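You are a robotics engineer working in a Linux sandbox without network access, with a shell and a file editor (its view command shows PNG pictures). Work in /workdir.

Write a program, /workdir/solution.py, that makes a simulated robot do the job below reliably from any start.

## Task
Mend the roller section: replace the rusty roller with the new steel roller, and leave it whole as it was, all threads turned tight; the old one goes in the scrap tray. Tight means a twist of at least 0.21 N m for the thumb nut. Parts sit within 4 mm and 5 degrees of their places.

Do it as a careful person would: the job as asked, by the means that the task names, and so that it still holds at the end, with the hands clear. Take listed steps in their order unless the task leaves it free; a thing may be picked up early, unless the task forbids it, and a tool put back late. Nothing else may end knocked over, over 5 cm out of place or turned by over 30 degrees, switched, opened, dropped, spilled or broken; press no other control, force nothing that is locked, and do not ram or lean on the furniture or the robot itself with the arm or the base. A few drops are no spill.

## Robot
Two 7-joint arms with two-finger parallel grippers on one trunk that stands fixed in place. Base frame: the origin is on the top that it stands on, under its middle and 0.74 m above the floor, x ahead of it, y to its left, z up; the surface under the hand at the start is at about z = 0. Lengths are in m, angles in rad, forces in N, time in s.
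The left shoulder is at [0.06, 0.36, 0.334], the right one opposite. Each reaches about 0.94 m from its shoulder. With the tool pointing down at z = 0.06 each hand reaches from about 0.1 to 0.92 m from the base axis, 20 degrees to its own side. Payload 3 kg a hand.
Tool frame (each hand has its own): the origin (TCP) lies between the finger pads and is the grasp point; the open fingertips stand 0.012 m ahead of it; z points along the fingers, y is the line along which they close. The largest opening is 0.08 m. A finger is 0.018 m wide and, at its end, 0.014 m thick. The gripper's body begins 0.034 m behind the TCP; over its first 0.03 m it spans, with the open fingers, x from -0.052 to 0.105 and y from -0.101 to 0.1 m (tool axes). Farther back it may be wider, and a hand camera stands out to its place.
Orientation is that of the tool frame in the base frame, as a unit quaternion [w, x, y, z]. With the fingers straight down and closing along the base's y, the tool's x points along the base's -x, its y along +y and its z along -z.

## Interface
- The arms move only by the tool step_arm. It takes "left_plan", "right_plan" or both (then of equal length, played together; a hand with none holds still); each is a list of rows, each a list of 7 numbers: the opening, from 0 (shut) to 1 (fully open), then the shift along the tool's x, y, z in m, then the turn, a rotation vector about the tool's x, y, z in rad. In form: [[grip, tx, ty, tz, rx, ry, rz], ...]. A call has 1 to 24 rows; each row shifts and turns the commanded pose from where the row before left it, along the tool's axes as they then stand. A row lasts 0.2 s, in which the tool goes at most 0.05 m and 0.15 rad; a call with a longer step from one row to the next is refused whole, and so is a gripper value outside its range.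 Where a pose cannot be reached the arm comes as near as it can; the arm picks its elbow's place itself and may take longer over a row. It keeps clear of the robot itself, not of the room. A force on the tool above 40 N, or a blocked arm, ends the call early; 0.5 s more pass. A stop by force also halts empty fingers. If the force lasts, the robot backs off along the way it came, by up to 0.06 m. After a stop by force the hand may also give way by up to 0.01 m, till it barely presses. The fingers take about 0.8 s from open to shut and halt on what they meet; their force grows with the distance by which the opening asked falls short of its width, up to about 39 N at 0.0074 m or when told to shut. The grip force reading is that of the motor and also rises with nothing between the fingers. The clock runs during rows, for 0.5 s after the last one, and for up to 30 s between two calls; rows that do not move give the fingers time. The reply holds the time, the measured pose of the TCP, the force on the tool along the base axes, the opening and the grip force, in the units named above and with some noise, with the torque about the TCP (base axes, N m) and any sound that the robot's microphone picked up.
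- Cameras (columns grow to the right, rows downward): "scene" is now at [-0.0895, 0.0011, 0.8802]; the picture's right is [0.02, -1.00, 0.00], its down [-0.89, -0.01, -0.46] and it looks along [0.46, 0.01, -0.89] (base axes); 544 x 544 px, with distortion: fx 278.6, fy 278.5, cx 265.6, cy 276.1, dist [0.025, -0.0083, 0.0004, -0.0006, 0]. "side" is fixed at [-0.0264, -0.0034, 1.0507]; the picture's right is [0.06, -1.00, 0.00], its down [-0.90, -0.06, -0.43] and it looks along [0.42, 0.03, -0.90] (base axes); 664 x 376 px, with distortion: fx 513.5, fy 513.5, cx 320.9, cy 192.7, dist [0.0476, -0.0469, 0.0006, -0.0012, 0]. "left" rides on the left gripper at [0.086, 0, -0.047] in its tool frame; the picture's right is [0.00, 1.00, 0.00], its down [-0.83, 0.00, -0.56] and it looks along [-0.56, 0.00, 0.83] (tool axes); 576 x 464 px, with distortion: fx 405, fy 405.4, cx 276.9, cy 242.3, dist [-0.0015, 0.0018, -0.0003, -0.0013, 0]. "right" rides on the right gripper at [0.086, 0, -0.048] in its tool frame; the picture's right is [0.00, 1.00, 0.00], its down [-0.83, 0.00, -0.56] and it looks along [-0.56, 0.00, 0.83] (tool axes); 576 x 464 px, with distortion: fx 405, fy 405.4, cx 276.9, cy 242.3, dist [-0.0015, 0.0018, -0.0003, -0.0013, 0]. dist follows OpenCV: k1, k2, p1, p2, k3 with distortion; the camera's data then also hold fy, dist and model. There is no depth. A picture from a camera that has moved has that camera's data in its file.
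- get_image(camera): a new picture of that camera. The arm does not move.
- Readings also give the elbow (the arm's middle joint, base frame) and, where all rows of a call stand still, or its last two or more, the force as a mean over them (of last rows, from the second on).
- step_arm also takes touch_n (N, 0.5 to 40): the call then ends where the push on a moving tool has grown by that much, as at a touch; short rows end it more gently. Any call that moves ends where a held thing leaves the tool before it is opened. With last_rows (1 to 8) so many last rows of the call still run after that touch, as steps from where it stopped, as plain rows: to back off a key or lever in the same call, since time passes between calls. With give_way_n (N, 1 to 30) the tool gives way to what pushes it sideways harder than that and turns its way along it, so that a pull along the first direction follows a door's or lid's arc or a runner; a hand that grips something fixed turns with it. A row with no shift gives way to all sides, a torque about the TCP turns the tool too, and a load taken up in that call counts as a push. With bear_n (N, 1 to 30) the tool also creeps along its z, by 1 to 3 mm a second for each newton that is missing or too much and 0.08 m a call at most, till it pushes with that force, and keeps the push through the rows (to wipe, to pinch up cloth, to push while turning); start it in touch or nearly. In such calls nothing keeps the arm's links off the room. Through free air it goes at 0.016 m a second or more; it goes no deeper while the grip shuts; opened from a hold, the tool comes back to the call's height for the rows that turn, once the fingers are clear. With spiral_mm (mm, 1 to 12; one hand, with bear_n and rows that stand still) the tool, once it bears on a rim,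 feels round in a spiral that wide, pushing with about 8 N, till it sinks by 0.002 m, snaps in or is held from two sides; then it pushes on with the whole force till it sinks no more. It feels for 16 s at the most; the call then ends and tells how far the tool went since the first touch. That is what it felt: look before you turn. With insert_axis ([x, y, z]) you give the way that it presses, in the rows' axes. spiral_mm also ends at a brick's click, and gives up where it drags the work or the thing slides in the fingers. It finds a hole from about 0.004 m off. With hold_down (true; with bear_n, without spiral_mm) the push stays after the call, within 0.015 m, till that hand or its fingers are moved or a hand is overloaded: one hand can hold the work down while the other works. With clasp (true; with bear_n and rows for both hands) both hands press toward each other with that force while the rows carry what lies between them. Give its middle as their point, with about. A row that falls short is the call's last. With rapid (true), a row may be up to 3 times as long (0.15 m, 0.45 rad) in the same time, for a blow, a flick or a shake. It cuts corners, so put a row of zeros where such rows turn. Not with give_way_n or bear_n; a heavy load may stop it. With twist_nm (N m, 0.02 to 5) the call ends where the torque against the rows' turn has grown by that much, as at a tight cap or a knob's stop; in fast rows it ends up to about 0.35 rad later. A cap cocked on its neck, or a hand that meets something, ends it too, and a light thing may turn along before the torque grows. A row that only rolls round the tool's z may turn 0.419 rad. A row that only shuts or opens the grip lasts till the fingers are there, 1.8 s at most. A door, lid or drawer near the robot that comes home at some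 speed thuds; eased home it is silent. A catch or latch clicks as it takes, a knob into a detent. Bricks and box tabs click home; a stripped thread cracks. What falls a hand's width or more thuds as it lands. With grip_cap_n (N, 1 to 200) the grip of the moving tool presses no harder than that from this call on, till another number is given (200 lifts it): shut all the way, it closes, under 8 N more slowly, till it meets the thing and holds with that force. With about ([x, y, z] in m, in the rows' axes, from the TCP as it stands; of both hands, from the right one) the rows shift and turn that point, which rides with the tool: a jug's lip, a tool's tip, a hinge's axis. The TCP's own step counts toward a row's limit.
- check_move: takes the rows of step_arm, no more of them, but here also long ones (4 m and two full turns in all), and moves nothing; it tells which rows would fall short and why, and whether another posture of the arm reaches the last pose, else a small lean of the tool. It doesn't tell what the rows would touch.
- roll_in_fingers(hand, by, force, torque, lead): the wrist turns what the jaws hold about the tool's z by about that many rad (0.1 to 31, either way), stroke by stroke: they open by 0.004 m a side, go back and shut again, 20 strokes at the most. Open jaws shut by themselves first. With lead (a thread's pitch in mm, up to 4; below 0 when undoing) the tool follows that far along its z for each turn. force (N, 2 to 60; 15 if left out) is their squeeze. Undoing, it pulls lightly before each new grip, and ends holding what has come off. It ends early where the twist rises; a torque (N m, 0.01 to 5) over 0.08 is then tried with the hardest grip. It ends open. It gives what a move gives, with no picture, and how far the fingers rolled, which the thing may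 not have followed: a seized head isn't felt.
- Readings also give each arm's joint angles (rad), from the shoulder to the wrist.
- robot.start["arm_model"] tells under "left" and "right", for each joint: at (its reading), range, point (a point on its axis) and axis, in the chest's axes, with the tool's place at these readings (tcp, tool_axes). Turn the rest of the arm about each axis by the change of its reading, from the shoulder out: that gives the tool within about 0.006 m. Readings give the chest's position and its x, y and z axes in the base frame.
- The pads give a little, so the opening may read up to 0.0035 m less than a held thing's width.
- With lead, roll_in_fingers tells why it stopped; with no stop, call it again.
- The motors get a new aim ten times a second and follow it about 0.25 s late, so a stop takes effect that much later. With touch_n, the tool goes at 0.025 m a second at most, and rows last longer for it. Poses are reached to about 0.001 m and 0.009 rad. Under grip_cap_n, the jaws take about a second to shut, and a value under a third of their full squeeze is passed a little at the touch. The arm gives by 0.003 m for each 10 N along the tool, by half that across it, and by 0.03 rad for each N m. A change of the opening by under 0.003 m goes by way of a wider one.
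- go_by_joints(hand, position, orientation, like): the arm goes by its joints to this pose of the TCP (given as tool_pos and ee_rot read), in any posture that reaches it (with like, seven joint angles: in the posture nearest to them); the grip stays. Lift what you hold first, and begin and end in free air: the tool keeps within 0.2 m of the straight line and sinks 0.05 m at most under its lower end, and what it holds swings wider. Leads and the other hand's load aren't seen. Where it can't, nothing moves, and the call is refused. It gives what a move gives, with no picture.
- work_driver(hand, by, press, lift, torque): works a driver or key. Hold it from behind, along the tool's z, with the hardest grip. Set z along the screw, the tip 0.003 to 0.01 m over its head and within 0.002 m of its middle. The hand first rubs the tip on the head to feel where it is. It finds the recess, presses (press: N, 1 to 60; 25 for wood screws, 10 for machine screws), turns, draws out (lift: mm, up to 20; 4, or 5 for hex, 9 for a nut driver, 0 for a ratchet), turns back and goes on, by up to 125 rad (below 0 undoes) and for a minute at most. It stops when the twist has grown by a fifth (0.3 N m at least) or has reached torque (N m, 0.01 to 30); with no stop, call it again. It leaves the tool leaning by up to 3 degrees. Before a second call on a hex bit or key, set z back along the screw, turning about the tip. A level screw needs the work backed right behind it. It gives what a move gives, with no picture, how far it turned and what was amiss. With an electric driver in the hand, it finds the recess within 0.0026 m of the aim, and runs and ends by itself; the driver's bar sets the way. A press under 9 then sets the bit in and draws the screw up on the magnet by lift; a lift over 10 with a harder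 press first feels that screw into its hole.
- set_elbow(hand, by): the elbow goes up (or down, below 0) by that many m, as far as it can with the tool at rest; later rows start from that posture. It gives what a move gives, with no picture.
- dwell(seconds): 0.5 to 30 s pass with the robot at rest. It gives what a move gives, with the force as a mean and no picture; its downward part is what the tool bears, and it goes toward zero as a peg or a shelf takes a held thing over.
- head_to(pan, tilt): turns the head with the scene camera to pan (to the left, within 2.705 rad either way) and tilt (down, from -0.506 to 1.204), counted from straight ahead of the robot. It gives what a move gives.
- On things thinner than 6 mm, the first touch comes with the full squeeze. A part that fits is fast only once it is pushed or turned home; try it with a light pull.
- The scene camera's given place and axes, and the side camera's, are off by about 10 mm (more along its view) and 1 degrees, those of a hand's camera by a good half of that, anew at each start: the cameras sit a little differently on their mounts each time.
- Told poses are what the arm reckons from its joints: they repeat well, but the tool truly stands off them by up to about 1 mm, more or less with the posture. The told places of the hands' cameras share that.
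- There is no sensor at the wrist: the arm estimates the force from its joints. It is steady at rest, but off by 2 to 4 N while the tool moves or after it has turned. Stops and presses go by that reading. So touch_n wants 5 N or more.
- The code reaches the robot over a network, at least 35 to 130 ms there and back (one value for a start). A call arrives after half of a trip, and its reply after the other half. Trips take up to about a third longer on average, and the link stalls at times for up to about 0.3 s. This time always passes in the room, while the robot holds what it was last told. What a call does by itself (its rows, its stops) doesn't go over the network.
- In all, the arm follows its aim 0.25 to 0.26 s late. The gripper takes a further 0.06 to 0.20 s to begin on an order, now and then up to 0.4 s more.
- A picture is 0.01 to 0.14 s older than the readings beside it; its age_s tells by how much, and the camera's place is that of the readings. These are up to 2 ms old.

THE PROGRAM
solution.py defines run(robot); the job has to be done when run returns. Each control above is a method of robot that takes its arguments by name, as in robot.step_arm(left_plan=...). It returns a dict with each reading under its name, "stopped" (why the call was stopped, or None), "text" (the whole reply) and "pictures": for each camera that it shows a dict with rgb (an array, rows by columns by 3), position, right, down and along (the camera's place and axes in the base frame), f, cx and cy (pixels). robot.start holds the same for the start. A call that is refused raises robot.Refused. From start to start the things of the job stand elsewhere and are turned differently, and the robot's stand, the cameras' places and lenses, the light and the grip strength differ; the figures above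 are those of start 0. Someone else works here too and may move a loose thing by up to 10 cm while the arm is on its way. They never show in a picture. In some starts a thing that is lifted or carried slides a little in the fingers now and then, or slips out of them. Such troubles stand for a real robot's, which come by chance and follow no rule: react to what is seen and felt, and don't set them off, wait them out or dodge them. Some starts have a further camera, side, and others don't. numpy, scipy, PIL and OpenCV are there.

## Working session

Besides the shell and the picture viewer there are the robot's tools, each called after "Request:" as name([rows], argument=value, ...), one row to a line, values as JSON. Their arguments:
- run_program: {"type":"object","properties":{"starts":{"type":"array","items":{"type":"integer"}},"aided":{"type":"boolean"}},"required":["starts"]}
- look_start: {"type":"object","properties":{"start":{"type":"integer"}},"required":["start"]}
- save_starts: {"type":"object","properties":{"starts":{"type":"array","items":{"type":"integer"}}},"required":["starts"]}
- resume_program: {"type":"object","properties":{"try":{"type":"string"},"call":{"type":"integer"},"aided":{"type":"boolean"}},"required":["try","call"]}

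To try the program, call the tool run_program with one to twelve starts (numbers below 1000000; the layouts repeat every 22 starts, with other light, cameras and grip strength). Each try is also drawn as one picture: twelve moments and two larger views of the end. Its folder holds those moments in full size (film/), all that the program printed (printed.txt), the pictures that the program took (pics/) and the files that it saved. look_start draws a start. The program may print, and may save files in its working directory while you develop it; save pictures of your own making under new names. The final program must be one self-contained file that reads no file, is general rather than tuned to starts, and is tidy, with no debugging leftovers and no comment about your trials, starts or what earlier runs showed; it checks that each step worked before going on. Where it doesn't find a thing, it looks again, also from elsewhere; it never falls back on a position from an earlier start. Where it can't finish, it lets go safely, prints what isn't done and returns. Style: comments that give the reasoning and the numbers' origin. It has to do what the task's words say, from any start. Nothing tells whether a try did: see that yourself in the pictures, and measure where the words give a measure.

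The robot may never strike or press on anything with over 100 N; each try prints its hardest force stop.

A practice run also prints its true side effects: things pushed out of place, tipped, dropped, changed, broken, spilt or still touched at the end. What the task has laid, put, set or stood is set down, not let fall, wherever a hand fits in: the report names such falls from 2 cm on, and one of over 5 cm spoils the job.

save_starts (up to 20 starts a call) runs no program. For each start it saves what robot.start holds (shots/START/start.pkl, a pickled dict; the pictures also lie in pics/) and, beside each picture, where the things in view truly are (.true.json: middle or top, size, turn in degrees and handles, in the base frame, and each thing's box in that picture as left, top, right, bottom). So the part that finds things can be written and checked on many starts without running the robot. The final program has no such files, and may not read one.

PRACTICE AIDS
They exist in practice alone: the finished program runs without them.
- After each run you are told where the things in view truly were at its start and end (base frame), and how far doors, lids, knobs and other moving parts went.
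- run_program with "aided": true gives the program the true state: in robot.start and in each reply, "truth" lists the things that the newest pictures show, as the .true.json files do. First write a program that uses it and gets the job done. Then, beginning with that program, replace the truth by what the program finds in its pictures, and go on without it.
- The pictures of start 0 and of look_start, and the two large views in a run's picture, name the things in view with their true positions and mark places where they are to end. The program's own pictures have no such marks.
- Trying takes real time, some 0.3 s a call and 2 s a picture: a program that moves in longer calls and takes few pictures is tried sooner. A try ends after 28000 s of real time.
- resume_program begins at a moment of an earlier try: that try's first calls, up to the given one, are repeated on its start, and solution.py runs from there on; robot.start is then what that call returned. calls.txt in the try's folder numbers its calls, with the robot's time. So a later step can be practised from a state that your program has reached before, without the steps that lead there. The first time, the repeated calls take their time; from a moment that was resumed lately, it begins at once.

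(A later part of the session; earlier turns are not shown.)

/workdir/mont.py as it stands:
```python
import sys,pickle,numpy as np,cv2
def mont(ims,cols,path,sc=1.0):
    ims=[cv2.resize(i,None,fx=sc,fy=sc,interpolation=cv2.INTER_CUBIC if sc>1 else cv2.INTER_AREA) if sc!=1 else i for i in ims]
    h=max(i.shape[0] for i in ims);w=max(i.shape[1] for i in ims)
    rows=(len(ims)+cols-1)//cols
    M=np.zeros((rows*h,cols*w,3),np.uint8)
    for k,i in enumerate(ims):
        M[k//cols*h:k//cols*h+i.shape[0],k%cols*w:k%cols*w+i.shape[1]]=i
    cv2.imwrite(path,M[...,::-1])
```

```bash
cd /workdir; sed -n 420,600p src/f_job.py; cat src/e_things.py; cat src/a_geom.py
```

```text
                    + 15 * (np.maximum(0.055 - room, 0) + np.maximum(MARGIN - hand_room, 0)))
            spots += [(cost[k], level(places[k], yaw)) for k in np.argsort(cost)[:7:6]]
        return [spot for _, spot in sorted(spots, key=lambda spot: spot[0])][:12]

    def park(self):
        hands = [self.hand_for(spot) for spot in self.free_spots(self.held)]
        self.set_down(hands[self.travel([[at_height(hand, CARRY), hand] for hand in hands])])

    def seat(self, thing):
        """Lowers the held thing onto its place in the frame, and keeps hold of it."""
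        arm = self.arm
        # A nut is set on with the wrist wound back, ready for a long first stroke.
        best = arm.easy_yaw(self.frame.pose) + 1.5 if thing.round else arm.bearing(self.frame.pose)
        hand = self.arrive(self.frame, sorted(thing.seats(), key=lambda seat: abs(wrap(self.frame.pose[5] + seat[5] - best))))
        # So far over its place, a keeper or a nut meets the stud's end, and a roller's body would meet a rail.
        rim = RAIL[2] + ROLLER_RADIUS - AXLE_Z if thing is self.new else STUD_TOP + thing.size[2] / 2 - thing.seat[2]
        arm.settle(moved(hand, (rim + 0.003) * UP))
        if not arm.feel(moved(hand, -0.012 * UP), 6, step=0.002):
            raise Trouble(f'the {thing.name} did not touch down')
        # What stops on the pins' tips or in the slots' mouths, 11 mm up, slides home when it is let go.
        if arm.pose[2] > hand[2] + min(rim - 0.002, 0.014):
            raise Trouble(f'the {thing.name} does not go in')
        thing.pose = compose(arm.pose, self.in_hand)

    def confirm(self, thing):
        """Looks whether the thing sits in its place. The task allows 4 mm, and a picture is good to 1 mm."""
        self.find(thing, self.arm)
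        off = compose(inverse(compose(self.frame.pose, thing.seat)), thing.pose)
        if np.hypot(*off[:2]) > 0.003 or off[2] + abs(off[4]) * thing.size[0] / 4 > 0.003:
            raise Trouble(f'the {thing.name} does not sit in its place')

    # ---- The threads

    def regrip(self, axis, z, yaw):
        self.arm.spin(0.042, yaw)
        self.arm.go(level(axis * FLAT + z * UP, yaw))

    def unscrew(self, nut):
        """Turns the gripped nut, stroke by stroke, till it comes off in the fingers."""
        arm, axis = self.arm, nut.pose[:3]
        easy, first, turned = arm.easy_yaw(axis), nut.pose[2] + nut.above, 0
        for _ in range(13):
            start = arm.pose[5]
            if arm.spin(0, easy + STROKE, LEAD * (easy + STROKE - start)):
                raise Trouble('the hand was stopped while it undid the nut')
            self.check_grip(nut)
            turned += arm.pose[5] - start
            # The stud holds 6.1 turns of thread. A nut that is off rests on its end.
            z = min(first + LEAD * turned, STUD_TOP + 0.002 + nut.above)
            if turned > 6.4 * 2 * np.pi and not arm.feel(moved(arm.pose, 0.008 * UP), 7, step=0.002):
                return
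            self.regrip(axis, z, easy - STROKE)
        raise Trouble('the nut does not come off')

    def screw_on(self, nut):
        """Runs the nut down with a light grip, which spares the thread, then makes it tight."""
        arm, axis = self.arm, point(self.frame.pose, nut.seat[:3])
        easy, lowest = arm.easy_yaw(axis), self.frame.pose[2] + NUT_Z + nut.above - 0.0005
        # The first stroke, about the nut's own axis, starts the thread before the fingers let go.
        z, first = nut.pose[2] - 0.0005, nut.pose[5]
        turns = np.linspace(0, easy - STROKE - arm.pose[5], 32)
        way = [arm.wound(self.hand_for(level(axis * FLAT + (z + LEAD * a) * UP, first + a))) for a in turns]
        arm.play(arm.rows(way, 0.01, 0.14), twist_nm=0.3)
        z += LEAD * turns[-1] + nut.above
        self.regrip(axis, z, arm.pose[5])
        self.regrip(axis, z, easy + STROKE)
        for _ in range(13):
            sink = min(LEAD * (arm.pose[5] - easy + STROKE), z - lowest)
            if arm.spin(0, easy - STROKE, -sink, twist_nm=0.18, grip_cap_n=22) and z < lowest + 0.003:
                break
            self.check_grip(nut)
            z -= sink
            self.regrip(axis, z, easy + STROKE)
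        # 0.21 N m is asked for. A tight nut stops the next try at once: the wrist gives by only 0.15 rad.
        for twist in (0.3, 0.26, 0.26, 0.26):
            self.regrip(axis, lowest, easy + 1.3)
            arm.spin(0.042, easy + 1.0, rate=0.1)
            stopped = arm.spin(0, easy - 0.5, rate=0.04, twist_nm=twist, grip_cap_n=200)
            if stopped and twist < 0.3 and arm.pose[5] > easy + 0.7:
                return
        raise Trouble('the nut does not get tight')

    # ---- The job

    def take_off(self, thing):
        self.fetch(thing)
        if thing in self.keepers:
            self.check_hold()
        self.park()
        self.find(thing, self.arm)
        if thing.pose[2] > thing.size[2]:
            raise Trouble(f'the {thing.name} does not lie on the bench')

    def scrap(self, roller):
        # The tray's floor is 4 mm thick, and it is 25 mm longer than the roller at each end.
        spots = [level([along, 0, 0.004], yaw) for along in (0, -0.015, 0.015) for yaw in (0, np.pi)]
        self.fetch(roller, [compose(self.tray.pose, spot) for spot in spots])
        self.set_down(self.arrive(self.tray, spots))
        self.find(roller, self.arm)
        if self.tray.gap_to(point(roller.pose, roller.spine())).max() > 0 or roller.pose[2] > 0.03:
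            raise Trouble('the rusty roller does not lie in the tray')

    def put_on(self, thing):
        self.fetch(thing, [compose(self.frame.pose, seat) for seat in thing.seats()])
        self.seat(thing)
        if thing in self.nuts:
            self.held = None
            self.screw_on(thing)
            thing.pose = compose(self.frame.pose, thing.seat)
        self.let_go(thing)
        self.confirm(thing)

    def recover(self, unload):
        """After trouble: notes a lost load and lifts the hand clear. A load set down gets a fresh grip next time."""
        arm = self.arm
        if arm is None:
            return
        if self.held and not self.gripping(self.held):
            self.held.pose = level(self.on_bench(self.held, compose(arm.pose, self.in_hand)), arm.pose[5])
            self.held = None
        if not self.held:
            arm.jaws(min(arm.gap + 0.012, 0.054))
        arm.go(at_height(arm.pose, max(arm.pose[2], CARRY)), step=0.01)
        if self.held and unload:
            self.park()

    def attempt(self, step, *things):
        for count in range(TRIES + 1):
            try:
                if count:
                    self.recover(unload=count % 2 == 0)
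                if count < TRIES:
                    step(*things)
                    return True
            except (Trouble, self.robot.Refused) as trouble:
                print(f'Trouble: {trouble}.')
        return False

    def rails(self):
        """Each rail's nut and keeper, first those that the working arm serves."""
        return sorted(zip(self.nuts, self.keepers),
                      key=lambda pair: self.arms_for(point(self.frame.pose, pair[0].seat[:3]))[0] is not self.arm)

    def steps(self):
        yield from ((self.take_off, thing) for pair in self.rails() for thing in pair)
        yield from ((self.scrap, self.old), (self.put_on, self.new))
        yield from ((self.put_on, thing) for pair in self.rails() for thing in pair[::-1])

    def work(self):
        for arm in self.arms:
            arm.stow()
        if not self.attempt(self.survey):
            print('Not done: the whole job. Nothing has been taken apart.')
        else:
            steps = self.steps()
            for step, thing in steps:
                if not self.attempt(step, thing):
                    print('Not done:', ', '.join(f'{step.__name__.replace("_", " ")} the {thing.name}'
                                                 for step, thing in [(step, thing), *steps]))
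        self.use(None)


def run(robot):
    Job(robot).work()

class Thing:
    """Something on the bench, and where it was last seen."""

    def __init__(self, name, parts, size, seat=None, holds=(), above=0.0, peek=(0, 0)):
        self.name, self.parts, self.size = name, parts, np.array(size)
        self.seat = seat  # its pose in the frame's axes, once the section is whole
        self.holds, self.above = holds, above  # the hand's places along it, best first, and over its middle
        self.peek = peek  # how far back and inward of its goal the camera sees past it, when it is held
        self.pose = None
        self.round = size[0] == size[1]

    def gap_to(self, places):
        """How far these places lie outside its plan."""
        local = abs((places - self.pose[:3]) @ about_z(self.pose[5]))
        return np.linalg.norm(np.maximum(local - self.size / 2, 0) * FLAT, axis=-1)

    def top(self):
        return self.pose[2] + self.size[2] / 2

    def spine(self, share=1.0):
        """Points along its length, in its own axes."""
        return np.linspace(-0.5, 0.5, 9)[:, None] * self.size * [share, 0, 0]

    def seats(self):
        """Its poses in the frame that look alike."""
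        return [compose(self.seat, level(np.zeros(3), angle)) for angle in (ALL_ROUND if self.round else (0, np.pi))]

    def slack(self, shift, tilt, yaw):
        """For fit: a nut's yaw and a roller's roll do not show."""
        return np.r_[np.ones(3) * shift, 0 if self.size[1] == self.size[2] else tilt, tilt, 0 if self.round else yaw]


def make_nut(stud):
    # 5 mm past the middle the camera sees the bore. The fingertips, 12 mm under the hand's point,
    # cover the wheel and stay 4 mm over the keeper and the rollers.
    return Thing('thumb nut', nut_parts(), [2 * NUT_RADIUS, 2 * NUT_RADIUS, NUT_HEIGHT],
                 level(stud + NUT_Z * UP, 0), [0.005], 0.009)


def make_keeper(stud):
    # 7 mm past the middle the camera sees the stud's hole, and the fingers still fit between two rollers.
    return Thing('keeper', keeper_parts(), KEEPER, level(stud + KEEPER_Z * UP, 0), [0.007], 0.008, (0, 0.04))


def make_roller(name, channels):
    # 35 mm or more short of the middle, the camera sees the near end. Held over 60 mm short, a roller droops.
    return Thing(name, roller_parts(channels=channels), [2 * STUB_END, 2 * ROLLER_RADIUS, 2 * ROLLER_RADIUS],
                 None, [-0.035, -0.05], 0.005, (0.045, 0))
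import contextlib
import copy
import itertools

import cv2
import numpy as np
from scipy.spatial import ConvexHull, cKDTree
from scipy.spatial.transform import Rotation

UP = np.array([0.0, 0.0, 1.0])
FLAT = np.array([1.0, 1.0, 0.0])
ALL_ROUND = np.array([0, 1, -1, 2, -2, 3, -3, 4]) * np.pi / 4


def turn(vector):
    return Rotation.from_rotvec(vector).as_matrix()


def about_z(angle):
    return turn(UP * angle)


def wrap(angle, period=2 * np.pi):
    return (angle + period / 2) % period - period / 2


def heading(yaw):
    return np.array([np.cos(yaw), np.sin(yaw), 0.0])


def rotation(pose):
    """A pose is [x, y, z, roll, pitch, yaw]; a long thing lies along its own x."""
    return Rotation.from_euler('xyz', pose[3:]).as_matrix()


def pose_of(place, axes):
    return np.r_[place, Rotation.from_matrix(axes).as_euler('xyz')]


def point(pose, local):
    return pose[:3] + np.asarray(local, float) @ rotation(pose).T


def compose(outer, inner):
    return pose_of(point(outer, inner[:3]), rotation(outer) @ rotation(inner))


def inverse(pose):
    return pose_of(-pose[:3] @ rotation(pose), rotation(pose).T)


def level(place, yaw):
    return np.r_[place, 0.0, 0.0, yaw]


def moved(pose, shift):
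    return np.r_[pose[:3] + shift, pose[3:]]


def at_height(pose, z):
    return moved(pose, (z - pose[2]) * UP)


def apart(a, b):
    return np.hypot(a[0] - b[0], a[1] - b[1])
```

```bash
cd /workdir; cat src/b_model.py; cat dbg.py; cat lg.sh mk.sh; ls runs
```

```text
# The parts' sizes in m, from fitting these outlines to close pictures of them.
KEEPER = np.array([0.300, 0.0219, 0.014])
PIN_U, PIN_HOLE, STUD_HOLE = 0.136, 0.00345, 0.0047
NUT_RADIUS, NUT_HEIGHT, WHEEL, BORE = 0.0147, 0.015, 0.010, 0.00435
ROLLER_RADIUS, BODY, CAP_RADIUS, CAP_END, STUB_RADIUS, STUB_END = 0.020, 0.099, 0.019, 0.101, 0.005, 0.118
TRAY = np.array([0.290, 0.120, 0.040])
RAIL = np.array([0.300, 0.022, 0.050])
RAIL_V, AXLE_Z, KEEPER_Z, NUT_Z, STUD_TOP = 0.114, 0.045, 0.057, 0.072, 0.078
SLOTS = (-0.1125, -0.0375, 0.0375, 0.1125)
STUDS = np.array([[0, -RAIL_V, 0], [0, RAIL_V, 0]])
BENCH = np.array([0.35, 0.0, 0.0])  # the middle of the bench that both arms reach


class Part:
    """A convex piece of a thing. Its outline is looked for in the named colour channels, from afar in the first.

    sign is +1 where the inside is higher in them, -1 where lower, 0 if either.
    A part with no channel only hides others; one that is not solid hides nothing.
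    """

    def __init__(self, corners, channels='', sign=0, solid=True):
        self.corners, self.channels, self.sign = corners, channels.split(), sign
        self.planes = np.unique(ConvexHull(corners).equations.round(7), axis=0) if solid else None

    def rim(self, view, pose):
        """Points along its outline, clockwise in the picture."""
        corners = point(pose, self.corners)
        pixels, ahead = view.project(corners)
        if ahead.sum() < 3:
            return corners[:0]
        hull = cv2.convexHull(pixels[ahead].astype(np.float32), clockwise=False, returnPoints=False)[:, 0]
        return corners[ahead][np.r_[hull, hull[0]]]


class Sleeve(Part):
    """One border of the half of a roller's body that faces the camera.

    Borders 0 and 2 are the long edges; 1 and 3 are the arcs where the body meets the dark end caps.
    """

    def __init__(self, middle, axis, border, channels):
        body = rings(middle, axis, [(-BODY, ROLLER_RADIUS), (BODY, ROLLER_RADIUS)])
        super().__init__(body, channels, border % 2, solid=border == 0)
        self.middle, self.axis, self.border = middle, axis, border

    def rim(self, view, pose):
        _, y, z = np.roll(point(inverse(pose), view.eye) - self.middle, -self.axis)
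        spread = np.arccos(min(ROLLER_RADIUS / np.hypot(y, z), 1))
        sense, run = (1 if self.border < 2 else -1), np.linspace(-1, 1, 17)
        along, across, radius = (BODY + 0.001, 0.9 * run, CAP_RADIUS) if self.border % 2 else (BODY * run, -1, ROLLER_RADIUS)
        angle = np.arctan2(z, y) + sense * spread * across + 0 * run
        local = np.c_[sense * along + 0 * run, radius * np.cos(angle), radius * np.sin(angle)]
        places = point(pose, np.roll(local, self.axis, axis=1) + self.middle)
        return places[view.project(places)[1]]


def box(middle, size):
    # Corners every 15 mm or so, for a long box may reach behind a hand camera.
    along = np.linspace(-0.5, 0.5, 2 + int(size[0] / 0.015))
    return np.array(list(itertools.product(along, (-0.5, 0.5), (-0.5, 0.5)))) * size + middle


def rings(middle, axis, profile):
    """Corners of a round piece; profile lists (place along the axis, radius)."""
    angle = np.linspace(0, 2 * np.pi, 40, endpoint=False)
    ring = np.c_[np.zeros(40), np.cos(angle), np.sin(angle)]
    return np.roll(np.vstack([ring * r + [s, 0, 0] for s, r in profile]), axis, axis=1) + middle


def disc(middle, at, radius, channels, sign):
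    return Part(rings(middle, 2, [(at, radius)]), channels, sign, solid=False)


def keeper_parts(middle=np.zeros(3)):
    holes = ((-PIN_U, PIN_HOLE), (0, STUD_HOLE), (PIN_U, PIN_HOLE))
    return [Part(box(middle, KEEPER), 'yellow', 1)] + [
        disc(middle + [u, 0, 0], face * KEEPER[2] / 2, radius, 'yellow', -1)
        for u, radius in holes for face in (-1, 1)]


def nut_parts(middle=np.zeros(3)):
    """The knurled wheel and its bore. The collar under the wheel does not show from above."""
    r, top = NUT_RADIUS, NUT_HEIGHT / 2
    low = top - WHEEL
    wheel = Part(rings(middle, 2, [(low, r - 0.0005), (low + 0.0007, r), (top - 0.0009, r), (top, r - 0.0005)]), 'yellow')
    # The bore begins 0.8 mm down, under a countersink, and must not be hidden by the wheel.
    wheel.planes = Part(rings(middle, 2, [(low, r), (top - 0.0008, r)])).planes
    return [wheel, disc(middle, top - 0.0008, BORE, 'light', -1)]


def roller_parts(middle=np.zeros(3), axis=0, channels='light red'):
    stub = np.array([(CAP_END, STUB_RADIUS), (STUB_END - 0.001, STUB_RADIUS), (STUB_END, STUB_RADIUS - 0.001)])
    return ([Sleeve(middle, axis, border, channels) for border in range(4)]
            + [Part(rings(middle, axis, stub * [end, 1]), 'light red') for end in (1, -1)])


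def tray_parts():
    corner = rings(np.zeros(3), 2, [(-TRAY[2] / 2, 0.014), (TRAY[2] / 2, 0.014)])
    return [Part(corner + np.sign(corner) * (TRAY / 2 - 0.014) * FLAT, 'red', 1)]


def bare_frame_parts(slots):
    """The frame with its keepers off, and with rollers in these slots."""
    parts = [part for u in slots for part in roller_parts(np.array([u, 0, AXLE_Z]), 1)]
    for stud in STUDS:
        # A stud's foot mirrors the dark rail, and a rail's inner edges lie in shadow: both are left out.
        shaft = Part(rings(stud, 2, [(0.064, 0.004), (STUD_TOP - 0.001, 0.004), (STUD_TOP, 0.003)]), 'light yellow')
        shadow = Part(box(stud * (1 - RAIL[1] / 2 / RAIL_V) + RAIL[2] / 2 * UP, [RAIL[0], 0.003, RAIL[2] + 0.003]))
        parts += [shaft, disc(stud, STUD_TOP, 0.003, 'light', 0), Part(box(stud + RAIL[2] / 2 * UP, RAIL), 'light red'), shadow]
    return parts


def whole_frame_parts():
    """The frame as it is found. Its yellow and brass parts have the sharpest outlines."""
    parts = [Part(rings([u, 0, AXLE_Z], 1, [(-0.1025, 0.0205), (0.1025, 0.0205)])) for u in SLOTS]
    for stud in STUDS:
        parts += keeper_parts(stud + KEEPER_Z * UP) + nut_parts(stud + NUT_Z * UP)
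        parts.append(disc(stud, STUD_TOP, 0.003, 'light', 1))
    return parts

# ================= development shim (not part of the final program) =================
import builtins, pickle, time, traceback, inspect
_LOG=open('log.txt','w',buffering=1)
np.set_printoptions(precision=4,suppress=True,linewidth=200)
_S=dict(call=0,t=0,truth=[],depth=0,shot=None,fits=[],job=None)
class _Abort(BaseException): pass
_LIMIT=dict(troubles=5,t=2000)
def print(*a,**k):
    builtins.print('[%4d %5.0f]'%(_S['call'],_S['t'])+' '*_S['depth'],*a,file=_LOG,**k)
    if str(a[0]).startswith('Trouble'): _S['n']=_S.get('n',0)+1
class _Proxy:
    def __init__(s,r): s._r=r; s.start=r.start; s.Refused=r.Refused
    def __getattr__(s,n):
        f=getattr(s._r,n)
        def g(**k):
            if _S.get('n',0)>=_LIMIT['troubles'] or _S['t']>_LIMIT['t'] or _S['t']-_S.get('t0',0)>500: raise _Abort()
            _S['call']+=1
            try: rep=f(**k)
            except s.Refused as e:
                print('REFUSED',n,str(e)[:200]); raise
            _S['t']=rep.get('t',_S['t'])
            if n=='get_image': _S['truth']=rep.get('truth',[]); _S['shot']=(_S['call'],k['camera'])
            if n=='step_arm':
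                side='left' if 'left_plan' in k else 'right'; _S['rep']=(side,rep)
                if rep['stopped']: print('  stop:',rep['stopped'].split(':',1)[-1][:38],'z %.4f'%rep[side+'_tool_pos'][2],'F',rep[side+'_wrist_force'],'grip',rep[side+'_finger_gap'],rep[side+'_finger_force'])
            for l in rep.get('text','').split('\n'):
                if 'sound' in l or 'heard' in l: print('  SOUND',l[:120])
            return rep
        return g
_NAMES={'new roller':'steel roller','keeper':'yellow keeper bar','frame':'roller section frame'}
def _err(name,pose):
    T=[t for t in _S['truth'] if t['name']==_NAMES.get(name,name) and 'centre' in t]
    if not T: return ''
    t=min(T,key=lambda t:np.linalg.norm(np.array(t['centre'])-pose[:3])); c=np.array(t['centre'])*([1,1,0] if name=='frame' else 1)
    dy=0 if name=='thumb nut' else np.degrees(wrap(pose[5]-np.radians(t['yaw']+(90 if name in('frame','keeper') else 0)),np.pi))
    return 'ERR %s %.1f tilt %s'%(((pose[:3]-c)*1000).round(1),dy,t['tilt'])
_fit=fit
def fit(views,parts,pose,slack,mount=None,mount_slack=None,reaches=(12,8,5,3,2,2)):
    tr=[]; out=_fit(views,parts,pose,slack,mount,mount_slack,reaches,tr)
    per=''
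    if tr and len(views)==1:
        w,m=tr[0][4],tr[0][5]; per=' '.join('%d:%d/%d'%(i,(abs(m[w==i])<1.5).sum(),(w==i).sum()) for i in np.unique(w))
    _S['per']=per
    job=_S['job']; names=[i for i,t in enumerate(job.things) if t.parts is parts]
    _S['fits'].append(dict(by=inspect.stack(0)[1].function,shot=_S['shot'],thing=names,guess=np.array(pose),slack=np.array(slack),out=out,truth=_S['truth'],mount=job.arm.mount if job.arm else None,
        gap=job.arm.gap if job.arm else None,poses=[t.pose for t in job.things],held=job.things.index(job.held) if job.held else None,in_hand=job.in_hand,in_camera=job.arm.in_camera if job.arm else None,idle=getattr(job,'idle',())))
    return out
def _wrap(name,after=None,quiet=False):
    f=getattr(Job,name)
    def g(self,*a,**k):
        lab=' '.join(getattr(x,'name',getattr(x,'side','')) for x in a).strip()
        if not quiet: print(name,lab,self.arm.side if self.arm else '-')
        if name in('survey','take_off','scrap','put_on'): _S['t0']=_S['t']
        _S['depth']+=1
        try: r=f(self,*a,**k)
        finally: _S['depth']-=1
        if after and not (name=='measure' and inspect.stack(0)[1].function in ('best_fit','<listcomp>')): print(' '+name,lab,after(self,r,*a))
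        return r
    setattr(Job,name,g)
for _n in ('survey','take_off','scrap','put_on','unscrew','screw_on','draw_out','overview','recover','park'): _wrap(_n)
_wrap('best_fit',lambda s,r,v,t,*a:'%.2f %s %s'%(r[0],r[1],_err(t.name,r[1]) if r[0] else ''),True)
_wrap('measure',lambda s,r,v,t,g:'%.2f %s d %s %s | %s'%(r[0],r[1],((r[1]-g)*1000).round(1),_err(t.name,r[1]),_S['per'][:70]),True)
_wrap('calibrate',lambda s,r,a:'share %.2f mount %s frame %s %s'%(_S['fits'][-1]['out'][2],a.mount,s.frame.pose,_err('frame',s.frame.pose)),True)
_wrap('check_hold',lambda s,r:'%s %s %.2f %s %s | %s'%(s.held.name,r,_S['fits'][-1]['out'][2],(s.in_hand*1000).round(1),_err(s.held.name,compose(s.arm.pose,s.in_hand)),_S['per']),True)
_wrap('head_matches',lambda s,r,v,t:' ; '.join('%s %s'%(p[[0,1,5]].round(2),_err(t.name,p)) for p in r[:2]),True)
_wrap('grasp',lambda s,r,t,*h:'%s hold %s gap %.4f F %s'%(s.arm.pose,s.in_hand[0],s.arm.gap,_S['rep'][1][s.arm.side+'_finger_force']),True)
_wrap('free_spots',lambda s,r,t:'%s room %.3f'%(r[0][[0,1,5]],s.room(r[0][None,:3])[0]) if r else 'none',True)
_wrap('seat',lambda s,r,t:'off %s'%((compose(inverse(compose(s.frame.pose,t.seat)),t.pose)[:3]*1000).round(1)),True)
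_wrap('confirm',lambda s,r,t:'off %s'%((compose(inverse(compose(s.frame.pose,t.seat)),t.pose)[:5]*1000).round(1)),True)
_spin=Arm.spin
def _spin2(self,opening,yaw,*a,**k):
    y0=self.pose[5]; r=_spin(self,opening,yaw,*a,**k)
    if r: print('  spin stopped after %.2f'%(self.pose[5]-y0),k)
    return r
Arm.spin=_spin2
_go=Arm.feel
def _feel2(self,pose,force,step=0.004):
    if force==10: print('  wary leg',self.side,pose.round(2))
    return _go(self,pose,force,step)
Arm.feel=_feel2
_reaches=Arm.reaches
def _reaches2(self,way):
    r=_reaches(self,way)
    if not r: print('  unreachable',self.side,way[-1].round(3))
    return r
Arm.reaches=_reaches2
_init=Job.__init__
def _init2(self,robot): _S['job']=self; _init(self,robot)
Job.__init__=_init2
_run=run
def run(robot):
    t0=time.process_time()
    try: _run(_Proxy(robot))
    except _Abort: print('Not done: ABORT')
    except Exception: print(traceback.format_exc()); builtins.print('CRASH')
    print('END cpu %.0f'%(time.process_time()-t0))
    pickle.dump(_S['fits'],open('fits.pkl','wb'))
    L=open('log.txt').read().split('\n')
    builtins.print('\n'.join(l[:110] for l in L if 'Trouble' in l or 'Not done' in l or 'END' in l)[-700:])
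#!/bin/bash
# lg.sh run start from to [width]
awk -v a=$3 -v b=$4 '{n=substr($0,2,4)+0} n>=a&&n<=b' /workdir/runs/$1_start$2/log.txt | sed -E 's/ +/ /g; s/the force on the tool changed by as m/touch/; s/0\.([0-9]{3})[0-9]/.\1/g' | cut -c1-${5:-170}
#!/bin/bash
cd /workdir; cat src/*.py $@ > solution.py; python3 -m py_compile solution.py && python3 -m pyflakes solution.py 2>/dev/null | grep -v redefinition; wc -l solution.py
003_start0
004_start0
005_start0
006_start0
007_start0
008_start0
009_start0
010_start1
010_start13
010_start19
010_start21
010_start4
010_start5
011_start1
011_start11
011_start13
011_start4
012_start1
013_start1
013_start13
014_start0
014_start19
015_start0
015_start1
015_start11
015_start12
015_start19
015_start4
016_start110
016_start111
016_start114
016_start121
016_start122
016_start126
016_start129
016_start131
```

```bash
cd /workdir; cat src/c_vision.py; cat fv.py
```

```text
class View:
    """One picture and the camera that took it."""

    def __init__(self, picture, mount, hidden_by=()):
        u, _, v = np.linalg.svd(np.array([picture['right'], picture['down'], picture['along']]).T)
        self.told_axes, self.told_eye = u @ v, np.array(picture['position'], float)
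        self.told = pose_of(self.told_eye, self.told_axes)
        self.focal = np.array([picture['f'], picture.get('fy', picture['f'])])
        self.centre = np.array([picture['cx'], picture['cy']])
        self.dist = picture.get('dist', np.zeros(5))
        self.size = np.array(picture['rgb'].shape[1::-1])
        self.hidden_by = list(hidden_by)
        self.set_mount(mount)
        rgb = self.rgb = picture['rgb'].astype(np.float32)
        red, green, blue = cv2.split(cv2.GaussianBlur(rgb, (0, 0), 0.8))
        self.channels = {'light': (red + green + blue) / 3,
                         'yellow': (red + green) / 2 - blue,
                         'red': red - green}

    def set_mount(self, mount):
        """mount: the camera's true shift and turn from its told place, in its own axes."""
        self.eye = self.told_eye + self.told_axes @ mount[:3]
        self.axes = self.told_axes @ turn(mount[3:])

    def within(self, pose):
        """The same view, reckoned in the axes of that pose."""
        view, back = copy.copy(self), inverse(pose)
        view.eye, view.axes = point(back, self.eye), rotation(back) @ self.axes
        view.hidden_by = [(parts, compose(back, theirs)) for parts, theirs in self.hidden_by]
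        return view

    def project(self, points):
        """Pixels of the points, and which of them lie in front of the lens."""
        local = (points - self.eye) @ self.axes
        x, y = (local[:, :2] / np.maximum(local[:, 2:], 1e-4)).T
        r2 = np.minimum(x * x + y * y, 3.0)
        k1, k2, p1, p2, k3 = self.dist
        radial = 1 + r2 * (k1 + r2 * (k2 + r2 * k3))
        bent = np.c_[x * radial + 2 * p1 * x * y + p2 * (r2 + 2 * x * x),
                     y * radial + 2 * p2 * x * y + p1 * (r2 + 2 * y * y)]
        return bent * self.focal + self.centre, (x * x + y * y < 25) & (local[:, 2] > 0.005)

    def inside(self, pixels, border=3):
        return ((pixels > border) & (pixels < self.size - 1 - border)).all(axis=1)

    def sample(self, image, pixels):
        pixels = pixels.astype(np.float32)
        return cv2.remap(image, pixels[..., 0], pixels[..., 1], cv2.INTER_LINEAR, borderMode=cv2.BORDER_REPLICATE)

    def from_above(self, middle, half, cell):
        """The level square about middle as a camera at the same place, looking straight down, would see it."""
        count = int(round(half / cell))
        steps = np.arange(-count, count + 1) * cell
        x, y = np.meshgrid(steps, -steps)
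        places = np.c_[x.ravel(), y.ravel(), 0 * x.ravel()] + middle
        pixels, ahead = self.project(places)
        shown = ahead & self.inside(pixels)
        for parts, pose in self.hidden_by:
            shown[shown] = ~hidden(self.eye, places[shown], parts, pose)
        blur = 0.3 * cell * self.focal[0] / np.linalg.norm(middle - self.eye)
        picture = dict(rgb=self.sample(cv2.GaussianBlur(self.rgb, (0, 0), blur), pixels.reshape(*x.shape, 2)),
                       position=self.eye, right=[1, 0, 0], down=[0, -1, 0], along=[0, 0, -1],
                       f=(self.eye[2] - middle[2]) / cell,
                       cx=count + (self.eye[0] - middle[0]) / cell, cy=count - (self.eye[1] - middle[1]) / cell)
        above = View(picture, np.zeros(6))
        above.places, above.shown = places.reshape(*x.shape, 3), shown.reshape(x.shape)
        return above


def hidden(eye, points, parts, pose):
    """Which points have a solid part between them and the eye."""
    axes = rotation(pose)
    eye, rays = (eye - pose[:3]) @ axes, (points - eye) @ axes
    found = np.zeros(len(points), bool)
    for part in parts:
        if part.planes is not None:
            # Shrunk by 0.4 mm, so that a part does not hide its own outline.
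            gap = part.planes[:, :3] @ eye + part.planes[:, 3] + 0.0004
            slope = rays @ part.planes[:, :3].T
            cut = -gap / np.where(slope == 0, 1e-12, slope)
            enter = np.where(slope < 0, cut, 0).max(axis=1)
            found |= enter < np.minimum(np.where(slope >= 0, cut, 1).min(axis=1), 1)
    return found


def outline(view, parts, pose, spacing=5.0, whole=False):
    """Points on the parts' visible outlines: place, pixel, outward normal in the picture, part."""
    rows = []
    for index, part in enumerate(parts):
        rim = part.rim(view, pose) if part.channels else []
        if len(rim) < 2:
            continue
        side = np.diff(view.project(rim)[0], axis=0)
        length = np.hypot(*side.T) + 1e-9
        ends = np.cumsum(length)
        count = max(int(ends[-1] / spacing), 8)
        at = (np.arange(count) + 0.5) * ends[-1] / count
        k = np.searchsorted(ends, at)
        share = ((at - ends[k]) / length[k] + 1)[:, None]
        # Evenly spaced in the picture means evenly spaced in inverse depth.
        near, far = (1 / ((rim[i] - view.eye) @ view.axes[:, 2:]) for i in (k, k + 1))
        share = share * far / (share * far + (1 - share) * near)
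        places = rim[k] + share * (rim[k + 1] - rim[k])
        rows.append(np.c_[places, side[k, 1] / length[k], -side[k, 0] / length[k], np.full(count, index)])
    rows = np.vstack(rows) if rows else np.zeros((0, 6))
    pixels = view.project(rows[:, :3])[0]
    if not whole:
        keep = view.inside(pixels)
        rows, pixels = rows[keep], pixels[keep]
    keep = ~hidden(view.eye, rows[:, :3], parts, pose)
    for others, their_pose in () if whole else view.hidden_by:
        keep &= ~hidden(view.eye, rows[:, :3], others, their_pose)
    return rows[keep, :3], pixels[keep], rows[keep, 3:5], rows[keep, 5].astype(int)


def edge_offsets(view, parts, pixels, normals, which, reach):
    """How far out along each normal the nearest sharp step lies, in pixels (nan: none)."""
    steps = np.arange(-reach - 4, reach + 4.01, 0.5)
    offsets = np.full(len(pixels), np.nan)
    tangents = normals[:, ::-1] * [1, -1]
    for index in np.unique(which):
        part, rows = parts[index], which == index
        line = pixels[rows, None] + steps[:, None] * normals[rows, None]
        profile = np.array([sum(view.sample(view.channels[name], line + k * tangents[rows, None]) for k in (-1.5, 0, 1.5)) / 3
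                            for name in part.channels])
        fall = (profile[..., :-4] - profile[..., 4:]) / 2
        # Shading and highlights on steel change smoothly: take off the slope 2.5 px to either side.
        sharp = fall[..., 5:-5] - (fall[..., :-10] + fall[..., 10:]) / 2
        fall, at = fall[..., 5:-5], steps[7:-7]
        sign = part.sign or np.sign(fall)
        strength = np.minimum(sign * fall, 2 * sign * sharp).max(axis=0)
        score = np.sqrt(np.maximum(strength, 0)) * np.exp(-0.5 * (at / reach) ** 2)
        peak = (strength[:, 1:-1] >= strength[:, :-2]) & (strength[:, 1:-1] > strength[:, 2:])
        best = np.argmax(score[:, 1:-1] * peak, axis=1) + 1
        n = np.arange(len(best))
        a, b, c = (strength[n, best + k] for k in (-1, 0, 1))
        fine = 0.25 * (a - c) / np.minimum(a - 2 * b + c, -1e-6)
        offsets[rows] = np.where(peak[n, best - 1] & (b > 1.5), at[best] + fine, np.nan)
    return offsets


def fit(views, parts, pose, slack, mount=None, mount_slack=None, reaches=(12, 8, 5, 3, 2, 2), trace=None):
    """Move the pose (and the camera's mount, if given) till the outlines lie on the pictures' edges.

    slack: how far each number may be expected to stray from its first value.
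    Returns the pose, the mount and the share of the outline that lies within 1.5 px of an edge.
    Short outlines count for more in it: a long edge alone would fit many a thing.
    """
    first = np.r_[pose, np.zeros(6) if mount is None else mount]
    stiffness = 1 / np.r_[slack, np.zeros(6) if mount is None else mount_slack].clip(1e-7) ** 2
    state, share = first.copy(), 0.0
    for reach in reaches:
        pose, slopes, misses, worths = state[:6], [], [], []
        hinges = np.c_[rotation(pose)[:, 0], heading(pose[5] + np.pi / 2), UP]
        for view in views:
            if mount is not None:
                view.set_mount(state[6:])
            places, pixels, normals, which = outline(view, parts, pose)
            misses.append(edge_offsets(view, parts, pixels, normals, which, reach))
            worths.append(1 / np.sqrt(np.bincount(which)[which]))
            local = (places - view.eye) @ view.axes
            pull = normals * view.focal / local[:, 2:]
            pull = np.c_[pull, -(pull * local[:, :2]).sum(axis=1) / local[:, 2]]
            world = pull @ view.axes.T
            slopes.append(np.c_[world, np.cross(places - pose[:3], world) @ hinges, -pull, -np.cross(local, pull)])
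            if trace is not None and reach == reaches[-1]:
                trace.append((view, places, pixels, normals, which, misses[-1]))
        slope, miss, worth = np.vstack(slopes), np.concatenate(misses), np.concatenate(worths)
        found = np.isfinite(miss)
        if found.sum() < 8:
            return first[:6], first[6:], 0.0
        slope, miss, step = slope[found], miss[found], np.zeros(12)
        for width in reach * np.array([1, 0.6, 0.4, 0.3, 0.3]):
            # Neighbouring points err together, so each counts as if good to 2 px only.
            weight = 0.25 / (1 + ((miss - slope @ step) / width) ** 2) ** 2
            step = np.linalg.solve((slope.T * weight) @ slope + np.diag(stiffness),
                                   slope.T @ (weight * miss) + stiffness * (first - state))
        state += step
        share = worth[found] @ (abs(miss - slope @ step) < 1.5) / worth.sum()
    return state[:6], state[6:], share


def search(view, parts, middle, half, yaws, cell, count=12):
    """The level poses about middle at which the outline best matches the picture's edges: (score, pose)."""
    reach = int(max(np.hypot(*part.corners[:, :2].T).max() for part in parts) * 1.3 / cell) + 4
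    rise = np.median([part.corners[:, 2].mean() for part in parts if part.channels]) * UP
    above = view.from_above(middle + rise, half + reach * cell, cell)
    shown = cv2.erode(above.shown.astype(np.uint8), np.ones((5, 5)))
    edges = {}
    for name, image in above.channels.items():
        slope = (cv2.Sobel(image, cv2.CV_32F, 1, 0) + 1j * cv2.Sobel(image, cv2.CV_32F, 0, 1)) / 8
        # Steps of over some 4 grey levels a cell count alike; the bench's streaks are weaker.
        edges[name] = -slope / (abs(slope) + 4) * shown
    centre = above.project((middle + rise)[None])[0][0]
    best, best_yaw = np.full(shown.shape, -1.0), np.zeros(shown.shape)
    for yaw in yaws:
        _, pixels, normals, which = outline(above, parts, level(middle, yaw), 1.0, whole=True)
        columns, rows = np.clip(np.round(pixels - centre).astype(int) + reach, 0, 2 * reach).T
        kernels = {}
        for index in np.unique(which):
            part, chosen = parts[index], which == index
            normal = normals[chosen] @ [1, 1j]
            kernel = kernels.setdefault((part.channels[0], part.sign == 0), np.zeros((2 * reach + 1,) * 2, complex))
            # Doubling the angles makes a step count alike in either sense.
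            np.add.at(kernel, (rows[chosen], columns[chosen]), part.sign * normal if part.sign else normal ** 2)
        score = 0
        for (channel, either), kernel in kernels.items():
            edge = edges[channel] ** 2 / (abs(edges[channel]) + 1e-6) if either else edges[channel]
            for half_of in (np.real, np.imag):
                score += cv2.filter2D(half_of(edge).astype(np.float32), -1, half_of(kernel).astype(np.float32) / len(which))
        best_yaw[score > best] = yaw
        best = np.maximum(best, score)
    best, best_yaw, places = (a[reach:-reach, reach:-reach] for a in (best.astype(np.float32), best_yaw, above.places))
    peaks = np.argwhere(best == cv2.dilate(best, np.ones((7, 7))))
    peaks = peaks[np.argsort(-best[tuple(peaks.T)])[:count]]
    return [(best[r, c], level(places[r, c] - rise, best_yaw[r, c])) for r, c in peaks]


def colour(view, places):
    """Median hue (degrees), saturation and brightness of the picture at these places."""
    pixels, ahead = view.project(places)
    pixels = pixels[ahead & view.inside(pixels)]
    if not len(pixels):
        return np.full(3, np.nan)
    rgb = np.median(view.sample(view.rgb, pixels[None]), axis=1, keepdims=True)
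    hue, saturation, brightness = cv2.cvtColor(rgb.astype(np.float32), cv2.COLOR_RGB2HSV)[0, 0]
    return np.array([wrap(hue, 360), saturation, brightness])


def not_bench(view):
    """The places where the head camera sees anything but bare bench."""
    above = view.from_above(BENCH, 0.8, 0.005)
    light = above.channels['light'] + 10
    shade = np.log(cv2.GaussianBlur(light, (0, 0), 0.7))
    slope = np.hypot(cv2.Sobel(shade, cv2.CV_32F, 1, 0), cv2.Sobel(shade, cv2.CV_32F, 0, 1)) / 8
    tint = np.dstack([above.channels[name] / light for name in ('yellow', 'red')])
    # Most of what lies near the middle is bench. The limits are about twice its streaks and shading.
    near = np.linalg.norm(above.places - BENCH, axis=2) < 0.45
    odd = ((slope > 0.035) | (np.linalg.norm(tint - np.median(tint[near], axis=0), axis=2) > 0.1)
           | (abs(shade - np.median(shade[near])) > 0.35) | ~above.shown)
    _, patch, stats, _ = cv2.connectedComponentsWithStats(odd.astype(np.uint8))
    return above.places[odd & (stats[patch, cv2.CC_STAT_AREA] > 12)]
import pickle,json,glob,sys,time
import numpy as np,cv2
from mont import mont
for f in sorted(glob.glob('/workdir/src/*.py')): exec(open(f).read())
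np.set_printoptions(precision=4,suppress=True,linewidth=200)
NAMES=['frame','tray','old','new','nut0','nut1','keeper0','keeper1']
def load(d):
    F=pickle.load(open(d+'/fits.pkl','rb'))
    for f in F: f['dir']=d; f['name']=NAMES[f['thing'][0]] if f['thing'] else '?'
    return F
def picture(d,call,cam):
    calls=[int(l.split()[0]) for l in open(d+'/calls.txt') if 'get_image' in l]
    pics=sorted((p for p in glob.glob(d+'/pics/*.png') if '/000_' not in p),key=lambda p:int(p.split('/')[-1].split('_')[0]))
    p=pics[calls.index(call)]; assert cam in p
    j=json.load(open(p[:-4]+'.json')); j['rgb']=cv2.imread(p)[...,::-1].copy()
    return j
def partsof(f,i):
    return [bare_frame_parts(f['idle']) if f['idle'] else whole_frame_parts(),tray_parts(),roller_parts(),roller_parts(),nut_parts(),nut_parts(),keeper_parts(),keeper_parts()][i]
def view_of(f,occl=True):
    v=View(picture(f['dir'],*f['shot']),f['mount']); v.hand=compose(v.told,f['in_camera'])
    fingers=[Part(box([0,s*(f['gap']/2+0.016),0.011],[0.026,0.03,0.05])) for s in (-1,1)]
    v.hidden_by.append((fingers,v.hand)); i=f['thing'][0]
    if f['by']=='check_hold': return v.within(v.hand)
    if f['held'] is not None: v.hidden_by.append((partsof(f,f['held']),compose(v.hand,f['in_hand'])))
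    if f['idle'] and occl: v.hidden_by+=[(partsof(f,k),p) for k,p in enumerate(f['poses']) if p is not None and k not in (i,1,f['held'])]
    return v
def draw(view,parts,pose,sc=1,crop=None):
    places,pixels,normals,which=outline(view,parts,pose); miss=edge_offsets(view,parts,pixels,normals,which,2)
    im=cv2.resize(view.rgb.astype(np.uint8),None,fx=sc,fy=sc,interpolation=cv2.INTER_CUBIC)
    for p,m in zip(pixels,miss):
        c=(0,255,0) if abs(m)<0.7 else (0,120,255) if abs(m)<1.5 else (255,0,0) if np.isfinite(m) else (255,0,255)
        cv2.circle(im,tuple(np.round(((p+0.5)*sc-0.5)*16).astype(int)),20,c,-1,cv2.LINE_AA,4)
    if crop:
        c=np.clip((view.project(pose[None,:3])[0][0]*sc).astype(int),crop,np.array(im.shape[1::-1])-crop); im=im[c[1]-crop:c[1]+crop,c[0]-crop:c[0]+crop].copy()
    return im
def label(im,t): cv2.putText(im,t,(3,14),0,0.5,(0,255,255),1); return im
def best_per_shot(F):
    B={}
    for f in F:
        k=(f['dir'],f['shot'],f['name'])
        if k not in B or f['out'][2]>B[k]['out'][2]: B[k]=f
    return list(B.values())
def truth_of(f,name,near):
    N={'new':'steel roller','old':'rusty roller','frame':'roller section frame','tray':'scrap tray','nut':'thumb nut','keeper':'yellow keeper bar'}[name.rstrip('01')]
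    T=[t for t in f['truth'] if t['name']==N and 'centre' in t]
    if not T: return None
    t=min(T,key=lambda t:np.linalg.norm(np.array(t['centre'])-near[:3]))
    yaw=np.radians(t['yaw']+(90 if name.rstrip('01') in('frame','keeper') else 0)); yaw=near[5]+wrap(yaw-near[5],np.pi)
    return np.r_[np.array(t['centre'])*([1,1,0] if name=='frame' else 1),0,0,yaw],t['tilt']
def per(v,parts,pose):
    _,px,n,w=outline(v,parts,pose); m=edge_offsets(v,parts,px,n,w,2)
    return ' '.join('%d:%d/%d'%(i,(abs(m[w==i])<1.5).sum(),(w==i).sum()) for i in np.unique(w))
```

```bash
cd /workdir; ./lg.sh 016 110 425 520 190 | grep -v unreach | head -70; echo; cat ex11.py | tail -80
```

```text
[ 425 695] grasp thumb nut [ .446 -.215 .016 .002 .003 1.3667] hold -0.005 gap .028 F 43.1
[ 430 702] check_hold thumb nut True 0.10 [-5. -0.5 -8.5 0. -3.1 0. ] ERR [ 1. -0.1 0.3] 0.0 tilt 0 | 0:9/88 1:4/22
[ 431 702] measure frame 0.92 [ .354 .013 .000 -.000 0.001 .177] d [ 0.2 -0.5 0.2 -0.2 0.2 -0.5] ERR [ 0.7 -1.4 0.6] 0.2 tilt 0 | 6:54/54 8:53/53 9:14/18 11:3/5 12:24/25 14:11/14 18:17/18 19
[ 439 709] stop: touch z .088 F [0.0, -0.1, -1.3] grip .028 43.0
[ 440 710] stop: touch z .088 F [0.0, -0.1, 0.5] grip .028 42.8
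[ 440 710] seat thumb nut off [0.2 0.3 6.8]
[ 440 710] screw_on thumb nut left
[ 441 713] stop: the torque grew by the amount asked; z .087 F [-1.0, 1.0, 1.7] grip .028 42.9
[ 446 720] stop: the torque grew by the amount asked; z .086 F [1.0, -1.3, 1.6] grip .028 21.2
[ 446 720] spin stopped after -0.18 {'twist_nm': 0.18, 'grip_cap_n': 22}
[ 449 723] stop: the torque grew by the amount asked; z .086 F [0.5, -0.9, -1.4] grip .029 21.1
[ 449 723] spin stopped after -0.04 {'twist_nm': 0.18, 'grip_cap_n': 22}
[ 452 727] stop: the torque grew by the amount asked; z .085 F [-1.4, 0.8, -0.1] grip .029 21.0
[ 452 727] spin stopped after 0.00 {'twist_nm': 0.18, 'grip_cap_n': 22}
[ 455 731] stop: the torque grew by the amount asked; z .083 F [-0.8, -1.1, -1.1] grip .029 20.5
[ 455 731] spin stopped after -0.61 {'twist_nm': 0.18, 'grip_cap_n': 22}
[ 458 736] stop: the torque grew by the amount asked; z .082 F [0.6, -1.5, 2.5] grip .029 21.1
[ 458 736] spin stopped after -2.47 {'twist_nm': 0.18, 'grip_cap_n': 22}
[ 463 754] stop: the torque grew by the amount asked; z .081 F [-0.2, 1.7, 1.0] grip .029 42.8
[ 463 754] spin stopped after -1.44 {'rate': 0.04, 'twist_nm': 0.3, 'grip_cap_n': 200}
[ 467 767] stop: the torque grew by the amount asked; z .081 F [-1.1, -1.2, 1.2] grip .029 42.8
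[ 467 767] spin stopped after -0.89 {'rate': 0.04, 'twist_nm': 0.26, 'grip_cap_n': 200}
[ 471 774] stop: the torque grew by the amount asked; z .081 F [2.9, -0.1, -0.6] grip .028 43.1
[ 471 774] spin stopped after -0.40 {'rate': 0.04, 'twist_nm': 0.26, 'grip_cap_n': 200}
[ 475 783] stop: the torque grew by the amount asked; z .080 F [-1.2, -1.5, 0.5] grip .028 43.2
[ 475 783] spin stopped after -0.64 {'rate': 0.04, 'twist_nm': 0.26, 'grip_cap_n': 200}
[ 475 783] Trouble: the nut does not get tight.
[ 475 783] recover left
[ 477 786] put_on thumb nut left
[ 480 788] measure thumb nut 0.91 [ .374 -.098 .077 -.002 .001 .174] d [-0.2 -0.1 -1.7 -2.4 1.1 -0. ] ERR [-0.3 -0.2 -0.1] 0.0 tilt 0 | 0:51/57 1:14/15
[ 483 789] measure thumb nut 0.97 [ .374 -.097 .077 -.003 .000 .174] d [-0.2 0.3 0. -1.6 -1. -0. ] ERR [-0.5 0.1 -0.1] 0.0 tilt 0 | 0:63/64 1:15/16
[ 497 802] grasp thumb nut [ 0.375 -.097 .086 .003 -.002 -.969] hold 0.0 gap .028 F 43.3
[ 497 802] unscrew thumb nut left

np.set_printoptions(precision=4,suppress=True,linewidth=200)
def run(robot):
    A={s:Arm(robot,s) for s in ('left','right')}
    for a in A.values():
        a.go(at_height(a.pose,HIGH)); a.stow(); print(a.side,a.pose,a.joints,robot.dwell(seconds=0.5)['t'])
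    robot.head_to(pan=0,tilt=1.1); T=robot.get_image(camera='scene')['truth']
    a=A['right']; a.unstow([0.3,0.1]); print(a.pose,a.joints,robot.dwell(seconds=0.5)['t'])
    def new(T): return [t for t in T if t['name']=='steel roller' and t['centre'][1]>0.22][0]
    a.go(level([0.33,0.15,0.15],1.0))
    t=new(T)
    for off in (0.05,0.065,0.08):
        p=level(t['centre'],np.radians(t['yaw']))
        ok=False
        for flip in (0,np.pi):
            y=a.facing(p)+flip; g=level(p[:3]-off*heading(y)+0.005*UP,y)
            away=(g[:3]-A['left'].shoulder)*FLAT; away/=np.linalg.norm(away)
            way=[moved(g,0.09*away+0.09*UP),moved(g,0.05*UP),g]
            ok=a.reaches(way); print(off,flip,ok)
            if ok: break
        if not ok: continue
        a.jaws(0.054); a.go(*way[:2]); a.settle(way[1]); print('touch',a.feel(g,8)); a.jaws(0); 
        r=robot.dwell(seconds=0.5); print('gap',a.gap,r['right_finger_force'])
        a.go(moved(g,0.03*UP),step=0.008)
        for k in range(3):
            robot.dwell(seconds=3); r=robot.get_image(camera='right'); print(a.pose,a.gap,new(r['truth']))
            a.go(moved(g,(0.05 if k%2==0 else 0.03)*UP+0.01*away))
        a.go(moved(g,0.02*UP)); a.feel(moved(g,-0.003*UP),6); print(a.pose); a.jaws(0.054); a.go(way[1]); t=new(robot.get_image(camera='right')['truth']); print(t); a.go(way[0])
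```

```bash
cd /workdir; ls runs/016_start110; sed -n 436,460p runs/016_start110/calls.txt | cut -c1-330
```

```text
calls.txt
film
film.png
fits.pkl
log.txt
pics
printed.txt
solution.py
436 705.9 s step_arm
437 706.6 s step_arm
438 707.4 s step_arm
439 709.3 s step_arm
440 710.5 s step_arm
441 713.3 s step_arm
442 714.5 s step_arm
443 715.2 s step_arm
444 716.8 s step_arm
445 717.5 s step_arm
446 719.6 s step_arm
447 720.8 s step_arm
448 721.5 s step_arm
449 723.2 s step_arm
450 724.4 s step_arm
451 725.1 s step_arm
452 726.6 s step_arm
453 727.8 s step_arm
454 728.5 s step_arm
455 730.7 s step_arm
456 732.2 s step_arm
457 733.0 s step_arm
458 736.1 s step_arm
459 737.8 s step_arm
460 738.6 s step_arm
```

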